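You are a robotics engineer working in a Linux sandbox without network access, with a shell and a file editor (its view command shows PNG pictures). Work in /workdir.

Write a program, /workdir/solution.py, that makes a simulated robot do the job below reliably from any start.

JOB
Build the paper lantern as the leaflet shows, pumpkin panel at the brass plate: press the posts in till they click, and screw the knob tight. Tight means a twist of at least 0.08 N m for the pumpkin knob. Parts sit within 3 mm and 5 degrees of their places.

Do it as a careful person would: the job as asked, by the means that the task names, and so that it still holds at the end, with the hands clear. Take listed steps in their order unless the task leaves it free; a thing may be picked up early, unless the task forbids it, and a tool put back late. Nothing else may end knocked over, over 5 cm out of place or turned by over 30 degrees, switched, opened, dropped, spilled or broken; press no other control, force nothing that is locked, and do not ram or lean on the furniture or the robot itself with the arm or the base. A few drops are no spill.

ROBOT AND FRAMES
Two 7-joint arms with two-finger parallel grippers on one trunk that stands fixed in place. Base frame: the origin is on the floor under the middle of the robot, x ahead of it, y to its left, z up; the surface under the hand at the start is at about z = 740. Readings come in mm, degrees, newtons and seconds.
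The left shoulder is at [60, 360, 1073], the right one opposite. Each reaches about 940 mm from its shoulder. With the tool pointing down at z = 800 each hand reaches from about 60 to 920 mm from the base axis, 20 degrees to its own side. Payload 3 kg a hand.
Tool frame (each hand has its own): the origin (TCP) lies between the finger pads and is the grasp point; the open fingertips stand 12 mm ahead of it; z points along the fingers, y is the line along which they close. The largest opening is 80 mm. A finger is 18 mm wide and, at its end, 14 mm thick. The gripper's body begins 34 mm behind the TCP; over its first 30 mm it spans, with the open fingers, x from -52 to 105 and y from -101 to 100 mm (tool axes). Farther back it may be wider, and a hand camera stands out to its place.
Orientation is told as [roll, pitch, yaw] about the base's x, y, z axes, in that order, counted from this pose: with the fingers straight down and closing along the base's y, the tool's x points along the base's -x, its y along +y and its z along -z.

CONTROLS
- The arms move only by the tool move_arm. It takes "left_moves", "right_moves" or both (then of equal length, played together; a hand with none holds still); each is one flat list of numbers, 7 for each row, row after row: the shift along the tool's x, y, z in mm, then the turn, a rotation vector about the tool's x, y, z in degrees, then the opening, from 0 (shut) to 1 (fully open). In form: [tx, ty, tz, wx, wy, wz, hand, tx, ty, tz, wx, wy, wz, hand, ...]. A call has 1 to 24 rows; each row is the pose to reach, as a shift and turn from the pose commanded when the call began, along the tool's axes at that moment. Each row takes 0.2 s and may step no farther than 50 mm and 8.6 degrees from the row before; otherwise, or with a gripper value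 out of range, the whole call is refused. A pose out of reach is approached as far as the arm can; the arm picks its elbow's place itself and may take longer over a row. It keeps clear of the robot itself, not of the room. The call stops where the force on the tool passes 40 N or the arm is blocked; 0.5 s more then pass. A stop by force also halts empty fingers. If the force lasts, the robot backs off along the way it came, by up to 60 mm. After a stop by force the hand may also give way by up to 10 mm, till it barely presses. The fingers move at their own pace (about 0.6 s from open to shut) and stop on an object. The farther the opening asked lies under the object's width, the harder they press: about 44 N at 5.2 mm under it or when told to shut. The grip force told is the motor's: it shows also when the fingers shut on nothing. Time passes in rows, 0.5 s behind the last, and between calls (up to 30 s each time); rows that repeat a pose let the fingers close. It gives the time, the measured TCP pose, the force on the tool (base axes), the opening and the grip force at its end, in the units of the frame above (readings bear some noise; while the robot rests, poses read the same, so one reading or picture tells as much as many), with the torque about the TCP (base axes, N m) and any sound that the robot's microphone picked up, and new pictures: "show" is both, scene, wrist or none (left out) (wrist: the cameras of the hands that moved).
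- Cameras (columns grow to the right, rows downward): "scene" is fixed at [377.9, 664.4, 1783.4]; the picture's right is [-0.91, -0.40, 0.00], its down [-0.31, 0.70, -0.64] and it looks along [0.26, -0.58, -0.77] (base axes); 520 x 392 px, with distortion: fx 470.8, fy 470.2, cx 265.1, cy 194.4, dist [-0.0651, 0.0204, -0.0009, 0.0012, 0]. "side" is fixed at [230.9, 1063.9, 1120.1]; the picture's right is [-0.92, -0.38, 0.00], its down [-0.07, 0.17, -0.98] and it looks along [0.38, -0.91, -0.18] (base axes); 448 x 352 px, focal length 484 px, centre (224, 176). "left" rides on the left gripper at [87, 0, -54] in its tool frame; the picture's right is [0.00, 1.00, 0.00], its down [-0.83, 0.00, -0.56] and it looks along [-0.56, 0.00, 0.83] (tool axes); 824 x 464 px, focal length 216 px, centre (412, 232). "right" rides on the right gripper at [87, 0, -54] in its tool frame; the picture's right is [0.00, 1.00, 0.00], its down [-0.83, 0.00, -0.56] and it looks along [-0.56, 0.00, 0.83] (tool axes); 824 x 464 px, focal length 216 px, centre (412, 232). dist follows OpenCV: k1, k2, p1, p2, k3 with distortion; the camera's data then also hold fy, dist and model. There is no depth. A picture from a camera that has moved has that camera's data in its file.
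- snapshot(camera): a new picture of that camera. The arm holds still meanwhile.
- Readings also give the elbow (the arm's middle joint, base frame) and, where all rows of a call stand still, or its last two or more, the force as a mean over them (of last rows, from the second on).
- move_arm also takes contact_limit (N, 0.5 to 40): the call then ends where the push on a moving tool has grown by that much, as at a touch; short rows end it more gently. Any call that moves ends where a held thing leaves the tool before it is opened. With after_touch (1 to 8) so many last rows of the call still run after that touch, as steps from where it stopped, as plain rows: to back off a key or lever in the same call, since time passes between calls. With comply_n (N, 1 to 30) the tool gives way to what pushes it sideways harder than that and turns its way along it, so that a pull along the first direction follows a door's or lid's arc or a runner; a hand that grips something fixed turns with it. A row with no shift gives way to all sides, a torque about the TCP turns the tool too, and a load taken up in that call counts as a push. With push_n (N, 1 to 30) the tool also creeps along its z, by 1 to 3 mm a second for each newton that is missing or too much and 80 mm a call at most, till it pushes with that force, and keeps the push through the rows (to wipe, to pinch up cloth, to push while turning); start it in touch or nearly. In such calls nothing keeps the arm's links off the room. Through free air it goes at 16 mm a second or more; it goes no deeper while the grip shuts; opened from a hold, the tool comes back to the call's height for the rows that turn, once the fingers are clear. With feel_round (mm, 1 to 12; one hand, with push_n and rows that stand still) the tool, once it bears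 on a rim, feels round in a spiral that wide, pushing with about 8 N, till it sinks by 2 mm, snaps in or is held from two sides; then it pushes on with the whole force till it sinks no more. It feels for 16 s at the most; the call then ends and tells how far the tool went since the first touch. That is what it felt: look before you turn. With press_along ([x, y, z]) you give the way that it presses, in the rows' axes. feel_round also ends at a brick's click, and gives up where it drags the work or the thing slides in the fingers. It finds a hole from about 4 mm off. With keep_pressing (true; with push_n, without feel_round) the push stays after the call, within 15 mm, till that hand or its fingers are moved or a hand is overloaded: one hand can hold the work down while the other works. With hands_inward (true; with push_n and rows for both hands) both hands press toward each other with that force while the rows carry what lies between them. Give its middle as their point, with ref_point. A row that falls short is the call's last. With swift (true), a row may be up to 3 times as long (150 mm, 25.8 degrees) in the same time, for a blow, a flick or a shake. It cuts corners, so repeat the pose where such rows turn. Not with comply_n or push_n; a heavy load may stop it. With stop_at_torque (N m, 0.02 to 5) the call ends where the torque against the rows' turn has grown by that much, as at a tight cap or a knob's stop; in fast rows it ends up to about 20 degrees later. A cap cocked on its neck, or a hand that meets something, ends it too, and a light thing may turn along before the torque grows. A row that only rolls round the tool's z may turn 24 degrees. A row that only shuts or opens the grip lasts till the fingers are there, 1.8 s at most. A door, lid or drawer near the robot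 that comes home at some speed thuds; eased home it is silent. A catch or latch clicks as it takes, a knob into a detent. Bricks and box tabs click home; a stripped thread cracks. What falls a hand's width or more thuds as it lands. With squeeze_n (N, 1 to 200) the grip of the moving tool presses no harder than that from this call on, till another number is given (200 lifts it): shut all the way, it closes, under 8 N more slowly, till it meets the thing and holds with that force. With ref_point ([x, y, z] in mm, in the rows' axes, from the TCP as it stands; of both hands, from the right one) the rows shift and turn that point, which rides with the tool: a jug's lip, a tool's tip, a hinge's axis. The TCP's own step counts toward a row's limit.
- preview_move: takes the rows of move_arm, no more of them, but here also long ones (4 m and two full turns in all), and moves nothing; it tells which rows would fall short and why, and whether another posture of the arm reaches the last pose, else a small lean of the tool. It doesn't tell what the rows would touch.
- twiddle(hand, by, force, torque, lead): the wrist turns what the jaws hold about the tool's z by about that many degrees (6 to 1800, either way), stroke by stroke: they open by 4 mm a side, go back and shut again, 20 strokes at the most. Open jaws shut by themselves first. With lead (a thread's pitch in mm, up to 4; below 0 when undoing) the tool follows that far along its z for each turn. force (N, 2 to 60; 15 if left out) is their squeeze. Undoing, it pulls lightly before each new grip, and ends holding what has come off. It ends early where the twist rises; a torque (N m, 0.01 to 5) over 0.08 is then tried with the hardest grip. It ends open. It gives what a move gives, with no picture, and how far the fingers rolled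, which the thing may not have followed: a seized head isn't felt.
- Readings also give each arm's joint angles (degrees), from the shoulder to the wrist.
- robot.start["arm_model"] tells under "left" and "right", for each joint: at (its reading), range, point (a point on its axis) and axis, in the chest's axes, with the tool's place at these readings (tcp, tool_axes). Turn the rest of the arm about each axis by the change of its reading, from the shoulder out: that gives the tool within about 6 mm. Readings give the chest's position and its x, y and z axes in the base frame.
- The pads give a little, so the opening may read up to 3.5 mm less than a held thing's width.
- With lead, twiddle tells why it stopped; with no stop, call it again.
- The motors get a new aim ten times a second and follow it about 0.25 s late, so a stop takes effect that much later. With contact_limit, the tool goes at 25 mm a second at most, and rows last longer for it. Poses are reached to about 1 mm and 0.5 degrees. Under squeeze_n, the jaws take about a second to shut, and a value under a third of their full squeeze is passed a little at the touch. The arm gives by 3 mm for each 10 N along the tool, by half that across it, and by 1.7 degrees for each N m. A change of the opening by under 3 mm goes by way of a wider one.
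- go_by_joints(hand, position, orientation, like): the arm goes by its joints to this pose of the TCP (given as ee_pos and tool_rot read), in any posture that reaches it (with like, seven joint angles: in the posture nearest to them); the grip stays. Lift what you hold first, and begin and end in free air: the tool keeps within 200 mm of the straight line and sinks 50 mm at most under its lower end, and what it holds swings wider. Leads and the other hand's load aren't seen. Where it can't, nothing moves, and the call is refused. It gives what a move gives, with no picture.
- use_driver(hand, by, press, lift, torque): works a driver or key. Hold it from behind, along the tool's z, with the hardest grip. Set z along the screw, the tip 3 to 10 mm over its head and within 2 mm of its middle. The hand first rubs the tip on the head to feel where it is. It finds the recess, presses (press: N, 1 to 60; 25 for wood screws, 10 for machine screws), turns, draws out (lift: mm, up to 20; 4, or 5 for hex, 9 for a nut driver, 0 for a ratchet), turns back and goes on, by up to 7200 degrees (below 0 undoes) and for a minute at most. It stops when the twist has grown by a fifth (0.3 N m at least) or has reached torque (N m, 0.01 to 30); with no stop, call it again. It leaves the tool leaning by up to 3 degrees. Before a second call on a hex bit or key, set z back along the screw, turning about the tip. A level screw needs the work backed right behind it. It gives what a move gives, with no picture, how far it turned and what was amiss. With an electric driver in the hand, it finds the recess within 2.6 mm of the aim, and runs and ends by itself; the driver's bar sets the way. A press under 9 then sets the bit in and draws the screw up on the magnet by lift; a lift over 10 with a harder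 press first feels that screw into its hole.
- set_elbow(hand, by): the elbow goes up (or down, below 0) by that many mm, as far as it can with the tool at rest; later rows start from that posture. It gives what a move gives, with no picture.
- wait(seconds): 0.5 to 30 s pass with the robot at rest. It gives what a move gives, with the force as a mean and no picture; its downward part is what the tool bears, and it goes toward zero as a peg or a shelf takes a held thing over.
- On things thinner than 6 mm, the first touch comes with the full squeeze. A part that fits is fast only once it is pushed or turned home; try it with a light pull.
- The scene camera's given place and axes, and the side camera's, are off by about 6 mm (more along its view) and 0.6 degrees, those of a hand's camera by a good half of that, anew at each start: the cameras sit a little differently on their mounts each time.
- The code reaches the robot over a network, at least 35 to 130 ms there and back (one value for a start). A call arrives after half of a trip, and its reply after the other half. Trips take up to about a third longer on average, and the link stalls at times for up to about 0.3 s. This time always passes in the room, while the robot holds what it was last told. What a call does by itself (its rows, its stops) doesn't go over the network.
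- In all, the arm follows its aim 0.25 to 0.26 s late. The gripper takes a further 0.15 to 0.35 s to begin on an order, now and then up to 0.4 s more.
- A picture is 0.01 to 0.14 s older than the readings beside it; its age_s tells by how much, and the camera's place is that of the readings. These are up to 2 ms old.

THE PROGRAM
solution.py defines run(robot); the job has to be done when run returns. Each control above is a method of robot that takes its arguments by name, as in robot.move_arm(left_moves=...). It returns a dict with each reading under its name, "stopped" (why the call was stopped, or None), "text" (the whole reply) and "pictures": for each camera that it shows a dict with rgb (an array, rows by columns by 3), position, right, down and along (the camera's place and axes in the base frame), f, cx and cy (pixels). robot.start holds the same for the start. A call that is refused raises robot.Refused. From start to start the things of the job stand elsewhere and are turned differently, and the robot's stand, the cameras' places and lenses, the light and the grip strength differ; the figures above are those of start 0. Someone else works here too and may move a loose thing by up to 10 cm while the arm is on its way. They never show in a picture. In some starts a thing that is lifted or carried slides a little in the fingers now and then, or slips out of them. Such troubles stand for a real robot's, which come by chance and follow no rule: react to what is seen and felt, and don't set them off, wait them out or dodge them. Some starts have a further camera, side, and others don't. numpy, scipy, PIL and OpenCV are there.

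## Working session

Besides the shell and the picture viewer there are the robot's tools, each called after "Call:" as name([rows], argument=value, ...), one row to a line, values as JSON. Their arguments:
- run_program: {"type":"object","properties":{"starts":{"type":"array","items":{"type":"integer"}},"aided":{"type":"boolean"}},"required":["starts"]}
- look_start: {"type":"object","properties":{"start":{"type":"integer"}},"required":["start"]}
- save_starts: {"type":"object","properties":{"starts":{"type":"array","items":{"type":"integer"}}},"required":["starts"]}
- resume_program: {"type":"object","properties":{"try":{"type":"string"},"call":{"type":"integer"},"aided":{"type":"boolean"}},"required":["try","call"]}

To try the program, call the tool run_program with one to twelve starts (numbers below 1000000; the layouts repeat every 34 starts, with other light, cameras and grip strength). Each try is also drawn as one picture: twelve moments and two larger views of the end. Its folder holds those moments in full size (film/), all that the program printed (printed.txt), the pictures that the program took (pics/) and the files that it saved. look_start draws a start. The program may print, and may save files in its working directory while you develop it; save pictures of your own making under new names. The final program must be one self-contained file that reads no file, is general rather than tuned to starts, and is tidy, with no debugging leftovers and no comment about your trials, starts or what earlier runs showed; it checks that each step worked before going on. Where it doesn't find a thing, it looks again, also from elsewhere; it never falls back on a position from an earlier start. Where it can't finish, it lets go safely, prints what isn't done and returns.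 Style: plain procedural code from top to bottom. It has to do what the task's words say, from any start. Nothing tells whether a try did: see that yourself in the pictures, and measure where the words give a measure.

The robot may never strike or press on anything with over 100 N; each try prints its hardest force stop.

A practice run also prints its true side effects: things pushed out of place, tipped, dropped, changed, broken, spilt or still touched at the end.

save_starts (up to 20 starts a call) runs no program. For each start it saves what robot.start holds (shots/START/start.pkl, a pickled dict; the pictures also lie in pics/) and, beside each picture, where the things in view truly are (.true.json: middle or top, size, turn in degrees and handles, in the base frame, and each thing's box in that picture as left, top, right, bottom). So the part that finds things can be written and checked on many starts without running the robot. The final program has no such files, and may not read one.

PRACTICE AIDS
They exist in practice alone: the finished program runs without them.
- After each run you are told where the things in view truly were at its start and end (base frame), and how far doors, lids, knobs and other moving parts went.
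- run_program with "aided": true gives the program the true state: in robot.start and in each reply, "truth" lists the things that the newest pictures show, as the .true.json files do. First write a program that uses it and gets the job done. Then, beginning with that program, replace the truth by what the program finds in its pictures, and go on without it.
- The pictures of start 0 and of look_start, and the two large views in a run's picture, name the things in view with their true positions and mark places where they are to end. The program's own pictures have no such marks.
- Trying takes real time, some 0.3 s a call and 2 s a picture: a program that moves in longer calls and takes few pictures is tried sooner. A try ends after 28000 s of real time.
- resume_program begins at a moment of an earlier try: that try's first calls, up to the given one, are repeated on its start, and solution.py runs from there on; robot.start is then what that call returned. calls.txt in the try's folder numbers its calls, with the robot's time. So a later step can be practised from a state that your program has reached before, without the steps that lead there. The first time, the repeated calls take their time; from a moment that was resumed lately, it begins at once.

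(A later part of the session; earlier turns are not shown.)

```bash
pkill -f t4.py; cd /workdir; tail -n 32 runs/007_start0/printed.txt | cut -c1-330; for f in e6 e7 e8; do echo "--- $f"; cat dev/$f.py; done; for r in 010 011; do echo "--- $r"; cut -c1-220 runs/${r}_start0/printed.txt | head -70; done
```

```text
[([694.0, 14.0, 931.0], 59.0, 0, [917.0, 945.0])] [([695.0, 14.0, 757.0], -91.0, 0, [746.0, 768.0])] [([694.0, 14.0, 897.0], 179.0, 0, [872.0, 923.0])]
{'stopped': None, 'time_s': 256.3, 'stops so far': '1, the hardest at 40 N', 'fingers rolled': 360.0, 'strokes': 3}
      >> stops so far: 1, the hardest at 40 N
      >> fingers rolled: 360.0
      >> strokes: 3
tw t 285.4 [693.9, 13.5, 932.7] [0.3, 0.1, -79.1] F [0.1, 0.6, -1.4] T [0.01, 0.01, 0.02] w 42.7 0.0 stop None
[([694.0, 14.0, 930.0], 58.0, 0, [916.0, 944.0])] [([695.0, 14.0, 757.0], -91.0, 0, [746.0, 768.0])] [([694.0, 14.0, 897.0], 179.0, 0, [872.0, 923.0])]
{'stopped': None, 'time_s': 285.4, 'stops so far': '1, the hardest at 40 N', 'fingers rolled': 360.0, 'strokes': 3}
      >> stops so far: 1, the hardest at 40 N
      >> fingers rolled: 360.0
      >> strokes: 3
tw t 315.1 [694.0, 14.2, 932.2] [-0.1, 0.0, -79.1] F [-0.1, 0.0, 0.3] T [-0.01, -0.01, 0.01] w 42.7 0.0 stop None
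[([694.0, 13.0, 929.0], 59.0, 0, [915.0, 943.0])] [([695.0, 14.0, 757.0], -91.0, 0, [746.0, 768.0])] [([694.0, 13.0, 897.0], 179.0, 0, [872.0, 923.0])]
{'stopped': None, 'time_s': 315.1, 'stops so far': '1, the hardest at 40 N', 'fingers rolled': 360.0, 'strokes': 3}
      >> stops so far: 1, the hardest at 40 N
      >> fingers rolled: 185.0
      >> strokes: 4
tw t 350.1 [693.9, 14.0, 931.6] [0.1, -0.3, 75.4] F [0.2, -0.3, -0.8] T [-0.02, 0.02, 0.0] w 43.0 0.1 stop the twist at the wrist rose to the torque asked for
[([694.0, 14.0, 928.0], -150.0, 0, [914.0, 942.0])] [([694.0, 14.0, 757.0], -98.0, 0, [746.0, 768.0])] [([694.0, 14.0, 897.0], 173.0, 0, [872.0, 923.0])]
{'stopped': 'the twist at the wrist rose to the torque asked for', 'time_s': 350.1, 'stops so far': '1, the hardest at 40 N', 'fingers rolled': 185.0, 'strokes': 4}
      >> stops so far: 1, the hardest at 40 N
      >> fingers rolled: 2.0
      >> strokes: 2
tw t 363.7 [694.1, 14.0, 931.5] [0.0, -0.4, 65.2] F [0.4, -0.4, 0.5] T [0.05, -0.01, -0.01] w 42.4 0.0 stop the twist at the wrist rose to the torque asked for
[([694.0, 14.0, 928.0], -161.0, 0, [914.0, 942.0])] [([694.0, 14.0, 757.0], -108.0, 0, [746.0, 768.0])] [([694.0, 14.0, 897.0], 164.0, 0, [872.0, 923.0])]
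{'stopped': 'the twist at the wrist rose to the torque asked for', 'time_s': 363.7, 'stops so far': '1, the hardest at 40 N', 'fingers rolled': 2.0, 'strokes': 2}
      >> stops so far: 1, the hardest at 40 N
      >> fingers rolled: 2.0
      >> strokes: 2
tw t 376.7 [694.6, 13.6, 931.7] [0.0, -0.4, 55.2] F [-0.6, 0.5, -0.9] T [-0.01, 0.0, -0.03] w 42.4 0.1 stop the twist at the wrist rose to the torque asked for
[([695.0, 14.0, 928.0], -171.0, 0, [914.0, 942.0])] [([695.0, 14.0, 757.0], -117.0, 0, [746.0, 768.0])] [([695.0, 14.0, 897.0], 154.0, 0, [872.0, 923.0])]
{'stopped': 'the twist at the wrist rose to the torque asked for', 'time_s': 376.7, 'stops so far': '1, the hardest at 40 N', 'fingers rolled': 2.0, 'strokes': 2}
--- e6
def run(robot):
    begin(robot)
    h='right'; snap(h,'s'); print(truth('knob'),truth('roof'))
    p,R=pose(h)
    r=move(h,R=T(20)); r=move(h,R=T(110))
    r=move(h,grip=0,hold=6,squeeze_n=40); brief('grip',r,h)
    def turn(a,n,push,hold):
        rows=[]
        for i in list(range(1,n+1))+[n]*hold: rows+=[0,0,0,0,0,i*a/n,0]
        r=note(robot.move_arm(right_moves=rows,push_n=push,keep_pressing=True)); return r
    r=turn(0,1,12,12); brief('press',r,h)
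    for k in range(50):
        r=turn(4,2,12,6); 
        t=[note(robot.wait(seconds=1.5))['right_ft_torque'][2] for i in range(3)]
        print(k,r['right_ee_pos'],r['right_tool_rot'][2],r['right_ft_force'][2],r['right_ft_torque'][2],t,'knob',truth('knob')[0][1],'roof',truth('roof')[0][1],'foot',truth('foot')[0][1],r['stopped'])
--- e7
def run(robot):
    begin(robot)
    h='right'; snap(h,'s'); print(truth('knob'),truth('roof'))
    p,R=pose(h); S['grip'][h]=0
    r=move(h,p+[0,0,7.5],step=2,free=False); brief('unload',r,h)
    wait(h,1.0)
    r=move(h,grip=45/80,hold=4,free=False); brief('open',r,h)
    resync(h)
    for i in range(3): wait(h,1.0)
    print(truth('knob'),truth('roof'))
    r=move(h,R=T(0)); r=move(h,R=T(90))
    r=move(h,grip=0,hold=6,squeeze_n=40); brief('grip',r,h)
    def turn(a,n,push,hold):
        rows=[]
        for i in list(range(1,n+1))+[n]*hold: rows+=[0,0,0,0,0,i*a/n,0]
        r=note(robot.move_arm(right_moves=rows,push_n=push,keep_pressing=True)); return r
    r=turn(0,1,20,12); brief('press',r,h)
    for k in range(42):
        r=turn(4,2,20,6); 
        t=[note(robot.wait(seconds=0.5))['right_ft_torque'][2] for i in range(4)]
        print(k,r['right_ee_pos'],r['right_tool_rot'][2],r['right_width'],r['right_ft_force'][2],r['right_ft_torque'][2],t,round(np.mean(t),3),'knob',truth('knob')[0][1],'roof',truth('roof')[0][1],'foot',truth('foot')[0][1],r['stopped'])
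--- e8
def run(robot):
    begin(robot)
    h='right'; snap(h,'s'); print(truth('knob'),truth('roof'))
    p,R=pose(h)
    r=move(h,R=T(20)); r=move(h,R=T(110))
    K=np.array(truth('knob')[0][0])
    move(h,[K[0],K[1],930.0])
    r=move(h,grip=0,hold=6,squeeze_n=40); brief('grip',r,h)
    l='left'
    r=move(l,[640,330,1000],T(60,0),grip=1.0); brief('l',r,l)
    r=move(l,[K[0],200,900],T(90,-65)); brief('l',r,l)
    r=move(l,[K[0],100,830]); brief('l',r,l)
    r=move(l,[K[0],K[1]+56+17,820],step=3); brief('l',r,l)
    r=move(l,[K[0],K[1]+56+5,820],step=1,contact_limit=1.5); brief('l',r,l); snap(l,'l'); snap('side','side')
    def turn(a,n,hold):
        rows=[]
        for i in list(range(1,n+1))+[n]*hold: rows+=[0,0,i*a/n/360,0,0,i*a/n,0]
        r=note(robot.move_arm(right_moves=rows)); return r
    def line(k,r):
        t=[note(robot.wait(seconds=0.5))['right_ft_torque'][2] for i in range(4)]
        print(k,r['right_ee_pos'],r['right_tool_rot'][2],r['right_width'],r['right_ft_force'],r['right_ft_torque'][2],t,round(np.mean(t),3),'L',r['left_ft_force'],'knob',truth('knob')[0][1],'roof',truth('roof')[0][1],'rel',(truth('knob')[0][1]-truth('roof')[0][1])%360,r['stopped'])
        return np.mean(t)
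    line(0,turn(140,10,3))
    r=move(h,grip=45/80,hold=4,free=False) if False else note(robot.move_arm(right_moves=[0,0,0,0,0,0,45/80]*5))
    resync(h); S['grip'][h]=45/80
    r=move(h,R=T(110)); r=move(h,grip=0,hold=6,squeeze_n=40); brief('grip',r,h)
    for k in range(40):
        if line(k,turn(4,2,4))>0.3: break
    print('undo')
    for k in range(25): line(k,turn(-3,2,4))
--- 010
[([696.0, 17.0, 928.0], -137.0, 0, [914.0, 942.0])] [([696.0, 17.0, 897.0], 179.0, 0, [872.0, 923.0])]
unload t 742.7 [694.7, 14.8, 929.3] [-0.1, 0.1, -90.3] F [2.2, -0.2, 0.0] T [0.04, -0.18, -0.04] w 27.2 43.9 stop None
w t 744.3 [694.4, 15.1, 929.4] [-0.1, 0.0, -90.4] F [1.8, -2.1, 1.0] T [-0.03, -0.21, -0.1] w 27.2 43.9 stop None
open t 746.2 [693.5, 15.2, 929.0] [-0.1, 0.0, -90.4] F [-0.5, -0.1, -0.1] T [-0.02, -0.01, -0.01] w 45.1 0.1 stop None
w t 747.8 [693.5, 15.2, 929.0] [-0.1, 0.0, -90.4] F [-0.2, 0.1, 0.0] T [-0.04, -0.02, -0.01] w 45.1 0.1 stop None
w t 749.3 [693.5, 15.2, 929.0] [-0.1, 0.0, -90.4] F [0.0, 0.1, 0.9] T [0.0, 0.01, 0.0] w 45.1 0.0 stop None
w t 750.9 [693.5, 15.2, 929.0] [-0.1, 0.0, -90.4] F [-0.2, 0.1, 0.0] T [-0.01, -0.01, -0.04] w 45.1 0.1 stop None
[([694.0, 16.0, 928.0], -137.0, 0, [914.0, 942.0])] [([694.0, 16.0, 897.0], 179.0, 0, [872.0, 923.0])]
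grip t 759.1 [693.6, 13.8, 928.7] [0.3, 0.0, 90.1] F [0.7, -0.3, 0.7] T [0.0, -0.04, -0.01] w 27.2 43.8 stop None
press t 762.3 [694.8, 14.4, 928.0] [-0.2, -0.3, 89.9] F [-4.9, -4.3, 20.4] T [0.04, 0.07, -0.09] w 27.2 43.6 stop None
0 [695.0, 14.8, 927.5] 86.4 27.2 20.7 0.1 [0.12, 0.12, 0.05, 0.08] 0.092 knob -139.0 roof 179.0 foot -91.0 None
1 [695.2, 15.4, 926.8] 82.9 27.3 19.8 0.35 [0.31, 0.26, 0.26, 0.25] 0.27 knob -140.0 roof 178.0 foot -92.0 None
2 [695.4, 15.6, 926.3] 79.5 27.7 19.7 0.66 [0.62, 0.57, 0.48, 0.43] 0.525 knob -141.0 roof 177.0 foot -92.0 None
3 [695.1, 15.6, 926.2] 75.5 27.8 19.6 0.7 [0.61, 0.54, 0.52, 0.52] 0.548 knob -142.0 roof 176.0 foot -93.0 None
4 [695.1, 15.6, 926.2] 71.5 28.1 20.6 0.66 [0.56, 0.54, 0.48, 0.42] 0.5 knob -142.0 roof 175.0 foot -94.0 None
5 [694.9, 15.4, 926.2] 67.3 28.1 19.6 0.6 [0.54, 0.5, 0.46, 0.39] 0.473 knob -143.0 roof 175.0 foot -94.0 None
6 [694.7, 15.5, 926.2] 63.1 28.1 20.5 0.46 [0.44, 0.36, 0.39, 0.33] 0.38 knob -143.0 roof 174.0 foot -94.0 None
7 [694.9, 16.1, 926.2] 58.9 27.7 20.3 0.41 [0.36, 0.34, 0.29, 0.28] 0.318 knob -144.0 roof 174.0 foot -95.0 None
8 [694.9, 16.2, 926.1] 54.6 27.7 19.7 0.34 [0.29, 0.24, 0.26, 0.2] 0.248 knob -144.0 roof 174.0 foot -95.0 None
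9 [694.7, 16.1, 926.1] 51.3 27.0 20.2 0.46 [0.43, 0.39, 0.36, 0.32] 0.375 knob -145.0 roof 173.0 foot -96.0 None
10 [694.6, 16.1, 926.1] 47.7 27.1 18.8 0.77 [0.73, 0.65, 0.64, 0.56] 0.645 knob -145.0 roof 172.0 foot -96.0 None
11 [694.6, 16.2, 926.2] 43.3 27.6 20.8 0.72 [0.65, 0.63, 0.53, 0.5] 0.578 knob -146.0 roof 172.0 foot -97.0 None
12 [694.9, 16.7, 926.2] 39.2 27.9 20.5 0.57 [0.52, 0.47, 0.43, 0.43] 0.462 knob -147.0 roof 171.0 foot -97.0 None
13 [694.7, 17.0, 926.2] 35.2 28.0 21.2 0.51 [0.45, 0.42, 0.42, 0.36] 0.412 knob -147.0 roof 171.0 foot -98.0 None
14 [694.5, 17.1, 926.2] 31.2 28.0 20.8 0.5 [0.45, 0.38, 0.39, 0.37] 0.398 knob -148.0 roof 170.0 foot -98.0 None
15 [694.3, 17.2, 926.2] 27.0 27.9 21.3 0.46 [0.42, 0.37, 0.32, 0.31] 0.355 knob -148.0 roof 170.0 foot -99.0 None
16 [694.2, 17.0, 926.1] 23.2 27.5 19.2 0.4 [0.35, 0.31, 0.31, 0.29] 0.315 knob -148.0 roof 169.0 foot -99.0 None
17 [693.9, 17.1, 926.1] 19.1 27.7 20.9 0.44 [0.42, 0.4, 0.39, 0.36] 0.392 knob -149.0 roof 169.0 foot -100.0 None
18 [694.2, 17.3, 926.1] 15.4 27.6 20.0 0.62 [0.59, 0.46, 0.45, 0.42] 0.48 knob -149.0 roof 168.0 foot -100.0 None
19 [694.3, 17.3, 926.1] 11.7 27.7 19.6 0.78 [0.74, 0.65, 0.62, 0.62] 0.658 knob -150.0 roof 167.0 foot -101.0 None
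20 [693.9, 17.7, 926.0] 7.4 27.7 20.7 0.68 [0.6, 0.6, 0.53, 0.46] 0.548 knob -151.0 roof 167.0 foot -102.0 None
21 [693.5, 17.8, 926.0] 3.3 28.0 20.5 0.64 [0.57, 0.5, 0.47, 0.43] 0.492 knob -152.0 roof 166.0 foot -102.0 None
22 [693.3, 18.0, 926.0] -1.1 28.0 20.9 0.34 [0.3, 0.26, 0.25, 0.25] 0.265 knob -152.0 roof 166.0 foot -103.0 None
23 [693.1, 18.5, 926.1] -5.0 27.2 20.2 0.34 [0.32, 0.31, 0.32, 0.26] 0.302 knob -152.0 roof 165.0 foot -103.0 None
24 [692.7, 18.6, 926.0] -8.8 27.0 18.8 0.45 [0.36, 0.33, 0.28, 0.27] 0.31 knob -153.0 roof 165.0 foot -104.0 None
25 [692.9, 18.6, 926.0] -12.8 26.6 19.4 0.45 [0.38, 0.37, 0.32, 0.31] 0.345 knob -153.0 roof 164.0 foot -104.0 None
26 [693.1, 19.1, 926.2] -16.9 26.6 20.1 0.48 [0.44, 0.39, 0.37, 0.37] 0.393 knob -154.0 roof 164.0 foot -105.0 None
27 [693.4, 19.0, 926.1] -21.3 25.4 18.9 0.22 [0.16, 0.19, 0.17, 0.16] 0.17 knob -155.0 roof 163.0 foot -106.0 None
28 [692.8, 20.1, 926.1] -25.4 21.5 19.7 0.19 [0.1, 0.12, 0.16, 0.12] 0.125 knob -156.0 roof 161.0 foot -107.0 None
29 [692.7, 22.0, 926.3] -28.2 0.0 2.9 0.02 [0.0, 0.0, -0.01, 0.02] 0.002 knob -154.0 roof 160.0 foot -110.0 stopped in row 3 (right hand): the force on the tool passed its limit at 40 N (the readings are from after the s
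30 [694.2, 21.3, 925.9] -32.2 0.0 19.1 0.01 [0.03, -0.01, 0.0, -0.03] -0.003 knob -154.0 roof 160.0 foot -110.0 None
31 [695.3, 21.5, 926.0] -35.9 0.0 19.0 0.05 [0.03, 0.03, 0.04, 0.03] 0.032 knob -154.0 roof 160.0 foot -110.0 None
32 [696.0, 21.6, 926.1] -39.9 0.0 19.8 0.1 [0.1, 0.07, 0.11, 0.08] 0.09 knob -154.0 roof 160.0 foot -110.0 None
33 [696.3, 21.9, 926.1] -43.9 0.0 19.5 0.09 [0.1, 0.08, 0.12, 0.11] 0.102 knob -154.0 roof 160.0 foot -110.0 None
34 [696.5, 22.4, 926.0] -48.0 0.0 19.8 0.08 [0.08, 0.11, 0.13, 0.09] 0.103 knob -154.0 roof 160.0 foot -110.0 None
35 [696.5, 22.5, 926.0] -51.8 0.0 22.2 0.12 [0.11, 0.11, 0.16, 0.13] 0.128 knob -154.0 roof 160.0 foot -110.0 None
36 [696.4, 22.7, 926.0] -56.0 0.0 19.6 0.21 [0.18, 0.15, 0.15, 0.16] 0.16 knob -154.0 roof 159.0 foot -111.0 None
37 [696.4, 22.8, 926.0] -59.9 0.0 21.0 0.13 [0.16, 0.1, 0.08, 0.13] 0.118 knob -154.0 roof 159.0 foot -111.0 None
38 [696.4, 22.9, 926.1] -64.0 0.0 19.7 0.14 [0.17, 0.12, 0.14, 0.09] 0.13 knob -154.0 roof 159.0 foot -111.0 None
39 [696.4, 22.9, 926.0] -67.9 0.0 20.0 0.15 [0.15, 0.15, 0.1, 0.15] 0.138 knob -154.0 roof 159.0 foot -111.0 None
40 [696.3, 23.1, 926.1] -71.8 0.0 20.4 0.12 [0.13, 0.13, 0.12, 0.13] 0.128 knob -154.0 roof 159.0 foot -111.0 None
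41 [696.4, 23.3, 926.1] -75.9 0.0 20.3 0.17 [0.16, 0.14, 0.12, 0.11] 0.132 knob -154.0 roof 159.0 foot -111.0 None
--- 011
      >> taken
[([694.0, 13.0, 929.0], 58.0, 0, [915.0, 943.0])] [([694.0, 13.0, 897.0], 179.0, 0, [872.0, 923.0])]
grip t 323.7 [694.2, 13.3, 930.1] [0.1, 0.1, 109.5] F [0.2, 0.3, -0.2] T [0.02, 0.01, -0.03] w 27.6 44.0 stop None
l t 325.9 [639.5, 329.5, 1000.0] [0.0, 0.1, 60.3] F [0.8, -0.5, -0.8] T [-0.01, -0.01, 0.01] w 79.7 0.1 stop None
l t 328.2 [694.0, 199.8, 900.9] [-0.4, 64.9, 89.6] F [-0.3, -0.5, 0.3] T [0.02, -0.01, 0.01] w 79.7 0.1 stop None
   OFF [1.  2.4 0. ]
l t 329.4 [695.0, 102.4, 830.0] [-0.1, 65.0, 89.8] F [-0.4, -0.1, 1.0] T [-0.01, 0.0, 0.04] w 79.7 0.1 stop None
l t 331.1 [693.7, 86.2, 819.4] [-0.2, 65.0, 89.8] F [-0.1, 0.6, 0.4] T [-0.02, -0.04, -0.01] w 79.7 0.0 stop None
l t 332.3 [693.6, 85.6, 819.6] [-0.2, 65.0, 89.8] F [0.6, -0.2, -0.6] T [-0.03, -0.02, 0.01] w 79.7 0.0 stop stopped in row 3 (left hand): the force on the tool changed by as much as was asked; the commanded pose now lie
0 [694.6, 13.8, 929.6] -30.3 27.6 [-0.3, -0.7, -0.6] -0.02 [-0.02, 0.0, -0.01, -0.05] -0.02 L [0.7, -0.5, -0.3] knob -81.0 roof 179.0 rel 100.0 None
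grip t 348.5 [693.8, 14.2, 928.7] [0.2, 0.2, 109.9] F [0.9, 0.4, 0.5] T [-0.01, 0.01, 0.02] w 27.7 44.1 stop None
0 [694.0, 14.2, 928.6] 105.7 27.7 [1.4, 0.2, 0.7] 0.01 [-0.02, 0.0, 0.0, 0.03] 0.002 L [-0.3, 0.7, 0.1] knob -85.0 roof 180.0 rel 95.0 None
1 [694.2, 14.1, 929.5] 101.9 27.7 [0.5, 0.4, -1.1] 0.0 [0.0, 0.0, -0.01, 0.0] -0.002 L [-0.6, -0.2, 0.3] knob -89.0 roof 179.0 rel 92.0 None
2 [694.4, 13.8, 929.1] 97.8 27.7 [-0.7, 0.3, 0.0] 0.0 [0.03, -0.01, -0.02, 0.02] 0.005 L [0.5, 0.2, -0.7] knob -94.0 roof 180.0 rel 86.0 None
3 [694.4, 14.0, 929.5] 93.9 27.7 [-0.4, -0.5, -0.9] -0.01 [0.0, 0.02, -0.01, 0.03] 0.01 L [-0.6, -0.5, -0.6] knob -98.0 roof 179.0 rel 83.0 None
4 [694.4, 13.3, 929.3] 89.7 27.7 [0.2, 0.8, 0.3] 0.01 [-0.01, 0.0, 0.0, 0.0] -0.002 L [-0.9, 0.4, 0.2] knob -102.0 roof 180.0 rel 78.0 None
5 [694.2, 13.1, 929.2] 85.8 27.7 [1.3, 0.5, 0.0] 0.0 [0.0, -0.01, -0.01, 0.04] 0.005 L [0.4, 0.0, 0.6] knob -106.0 roof 179.0 rel 75.0 None
6 [694.2, 13.3, 929.0] 81.6 27.7 [0.3, -0.4, 0.3] -0.01 [0.02, 0.03, 0.02, 0.02] 0.023 L [-0.3, 0.3, 0.2] knob -110.0 roof 179.0 rel 71.0 None
7 [694.3, 13.2, 929.1] 77.9 27.7 [0.1, 0.5, 0.2] 0.02 [0.07, 0.07, 0.05, 0.02] 0.052 L [0.3, 0.6, 0.0] knob -114.0 roof 179.0 rel 67.0 None
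8 [694.4, 13.5, 929.3] 74.0 27.7 [0.6, 1.5, 0.4] 0.06 [0.02, 0.04, 0.05, 0.05] 0.04 L [0.2, -0.5, -0.1] knob -118.0 roof 179.0 rel 63.0 None
9 [694.9, 13.6, 929.3] 69.8 27.7 [0.4, 1.4, 0.1] 0.06 [0.02, 0.07, 0.06, 0.06] 0.053 L [0.1, 0.1, 0.4] knob -122.0 roof 178.0 rel 60.0 None
10 [694.1, 13.6, 929.4] 65.8 27.7 [0.9, 0.2, 0.8] 0.04 [0.01, 0.04, 0.0, 0.04] 0.022 L [-0.7, -0.7, -0.5] knob -126.0 roof 177.0 rel 57.0 None
11 [694.1, 13.5, 929.3] 62.0 27.3 [0.5, -0.4, 0.6] 0.1 [0.07, 0.07, 0.07, 0.09] 0.075 L [0.6, 0.8, 0.7] knob -130.0 roof 176.0 rel 54.0 None
12 [694.5, 13.5, 929.0] 58.0 27.3 [-0.4, -0.6, 0.6] 0.15 [0.08, 0.11, 0.05, 0.14] 0.095 L [0.0, 1.3, -0.7] knob -134.0 roof 176.0 rel 50.0 None
13 [694.4, 13.3, 929.4] 54.1 27.3 [-1.1, 0.8, 0.7] 0.1 [0.1, 0.15, 0.11, 0.12] 0.12 L [0.0, 0.7, 0.7] knob -138.0 roof 176.0 rel 46.0 None
14 [694.4, 13.3, 929.4] 50.1 27.3 [0.2, -0.8, 0.4] 0.13 [0.13, 0.17, 0.14, 0.12] 0.14 L [1.1, 0.6, -0.5] knob -142.0 roof 176.0 rel 42.0 None
15 [693.4, 13.3, 929.5] 46.5 27.3 [-2.3, -2.0, 0.0] 0.38 [0.36, 0.35, 0.35, 0.36] 0.355 L [2.8, 2.3, 0.4] knob -145.0 roof 173.0 rel 42.0 None
undo
0 [694.6, 13.6, 929.6] 48.9 27.7 [0.5, -1.9, -0.1] 0.03 [0.06, 0.06, 0.04, 0.02] 0.045 L [0.4, 2.0, 1.2] knob -143.0 roof 175.0 rel 42.0 None
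1 [694.4, 13.9, 929.2] 51.6 27.7 [0.4, -0.6, -0.8] -0.04 [-0.01, -0.04, -0.01, -0.04] -0.025 L [-0.1, 1.3, 0.3] knob -141.0 roof 177.0 rel 42.0 None
2 [694.5, 13.7, 929.1] 54.6 27.7 [0.2, -0.5, 0.3] -0.05 [-0.08, -0.03, -0.05, -0.07] -0.058 L [-0.2, 0.4, 1.0] knob -138.0 roof 178.0 rel 44.0 None
3 [694.3, 13.2, 929.4] 57.3 27.6 [0.2, 0.0, -0.6] -0.12 [-0.07, -0.1, -0.09, -0.08] -0.085 L [0.1, 0.1, -0.6] knob -136.0 roof -180.0 rel 44.0 None
4 [694.3, 13.3, 929.1] 60.4 27.6 [-0.2, -0.7, 0.6] -0.11 [-0.09, -0.1, -0.1, -0.06] -0.088 L [-0.9, 1.2, 0.0] knob -133.0 roof -180.0 rel 47.0 None
5 [694.2, 13.3, 928.9] 63.5 27.6 [-0.8, 0.1, -0.3] -0.09 [-0.07, -0.07, -0.07, -0.08] -0.073 L [0.9, 0.2, -0.9] knob -130.0 roof -180.0 rel 50.0 None
6 [694.1, 13.2, 929.1] 66.4 27.6 [-0.7, -0.2, 0.6] -0.12 [-0.06, -0.09, -0.1, -0.08] -0.082 L [0.5, 0.5, 0.2] knob -127.0 roof -179.0 rel 52.0 None
7 [694.1, 13.2, 928.8] 69.6 27.6 [-1.9, -0.3, 0.2] -0.06 [-0.05, -0.07, -0.04, -0.05] -0.053 L [-0.5, 0.1, -0.4] knob -124.0 roof -179.0 rel 55.0 None
8 [693.9, 13.3, 929.1] 72.4 27.6 [0.9, 0.4, -0.3] -0.08 [-0.04, -0.06, -0.04, -0.08] -0.055 L [-0.9, -0.7, 0.4] knob -121.0 roof -178.0 rel 57.0 None
9 [694.8, 13.4, 929.0] 75.7 27.6 [-0.7, -1.5, -0.3] -0.08 [-0.02, -0.04, -0.07, -0.03] -0.04 L [-0.1, -0.2, 0.9] knob -118.0 roof -178.0 rel 60.0 None
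10 [694.8, 13.5, 928.9] 78.5 27.6 [0.2, 0.6, -0.3] -0.05 [-0.04, -0.03, 0.03, -0.04] -0.02 L [0.7, 0.0, -0.5] knob -115.0 roof -178.0 rel 63.0 None
11 [694.6, 13.4, 929.0] 81.8 27.6 [0.0, 0.2, 0.1] 0.0 [-0.04, -0.04, -0.03, -0.07] -0.045 L [-0.1, 1.2, 0.0] knob -112.0 roof -177.0 rel 65.0 None
12 [694.5, 13.3, 928.9] 84.7 27.6 [0.9, -0.2, -1.0] -0.01 [-0.02, 0.01, 0.02, -0.01] 0.0 L [0.1, 0.2, -0.5] knob -109.0 roof -177.0 rel 68.0 None
13 [694.5, 13.2, 928.8] 87.8 27.6 [-0.5, -0.1, 0.6] -0.03 [-0.02, 0.0, -0.01, -0.02] -0.012 L [0.1, -0.3, 0.3] knob -106.0 roof -177.0 rel 71.0 None
14 [694.2, 13.6, 928.8] 90.9 27.6 [0.0, -0.8, 0.1] -0.01 [0.01, -0.01, -0.02, -0.01] -0.008 L [-0.8, 0.5, -0.3] knob -103.0 roof -178.0 rel 75.0 None
15 [694.0, 13.7, 928.9] 93.7 27.6 [-0.5, -0.3, 0.5] -0.01 [0.0, -0.03, -0.04, -0.02] -0.023 L [0.5, -0.6, 0.3] knob -100.0 roof -178.0 rel 78.0 None
16 [693.9, 13.6, 929.7] 96.8 27.6 [0.2, -0.2, 0.2] -0.04 [-0.05, -0.03, 0.03, 0.0] -0.012 L [-0.2, -0.2, 1.1] knob -97.0 roof -178.0 rel 81.0 None
17 [694.2, 13.6, 929.2] 99.8 27.6 [0.2, -0.1, 0.0] 0.03 [0.02, 0.0, -0.01, 0.01] 0.005 L [0.1, -0.5, -0.9] knob -94.0 roof -178.0 rel 84.0 None
18 [694.3, 13.5, 929.1] 102.5 27.6 [-0.5, -0.8, -0.4] -0.02 [0.01, 0.02, 0.02, 0.0] 0.012 L [-0.2, -0.1, -0.4] knob -91.0 roof -178.0 rel 87.0 None
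19 [694.1, 13.6, 929.3] 105.7 27.6 [0.9, 0.3, -0.3] 0.01 [-0.01, 0.01, 0.02, -0.04] -0.005 L [0.2, 0.1, -0.1] knob -88.0 roof -178.0 rel 90.0 None
20 [694.1, 13.3, 929.6] 108.8 27.6 [-0.3, -0.9, -0.7] -0.02 [-0.02, -0.05, -0.01, 0.01] -0.018 L [-0.7, 0.3, 0.4] knob -85.0 roof -177.0 rel 92.0 None
21 [693.9, 13.7, 929.0] 111.4 27.6 [0.0, -1.0, 0.0] -0.02 [-0.01, -0.04, -0.05, 0.02] -0.02 L [-0.6, -0.5, 0.0] knob -82.0 roof -178.0 rel 96.0 None
22 [694.5, 14.3, 928.9] 114.5 27.6 [-1.3, -1.0, -0.3] 0.01 [0.0, -0.03, 0.0, -0.01] -0.01 L [-0.2, -0.2, 0.5] knob -79.0 roof -178.0 rel 99.0 None
23 [694.9, 13.6, 929.9] 117.7 27.6 [0.2, -0.5, 0.3] 0.02 [0.0, -0.02, 0.0, -0.02] -0.01 L [0.2, 0.5, 0.9] knob -76.0 roof -178.0 rel 102.0 None
24 [694.0, 13.4, 929.2] 120.8 27.6 [0.2, -0.4, 0.2] 0.0 [0.01, -0.01, 0.02, 0.01] 0.008 L [-0.4, 0.2, 0.6] knob -73.0 roof -178.0 rel 105.0 None
```

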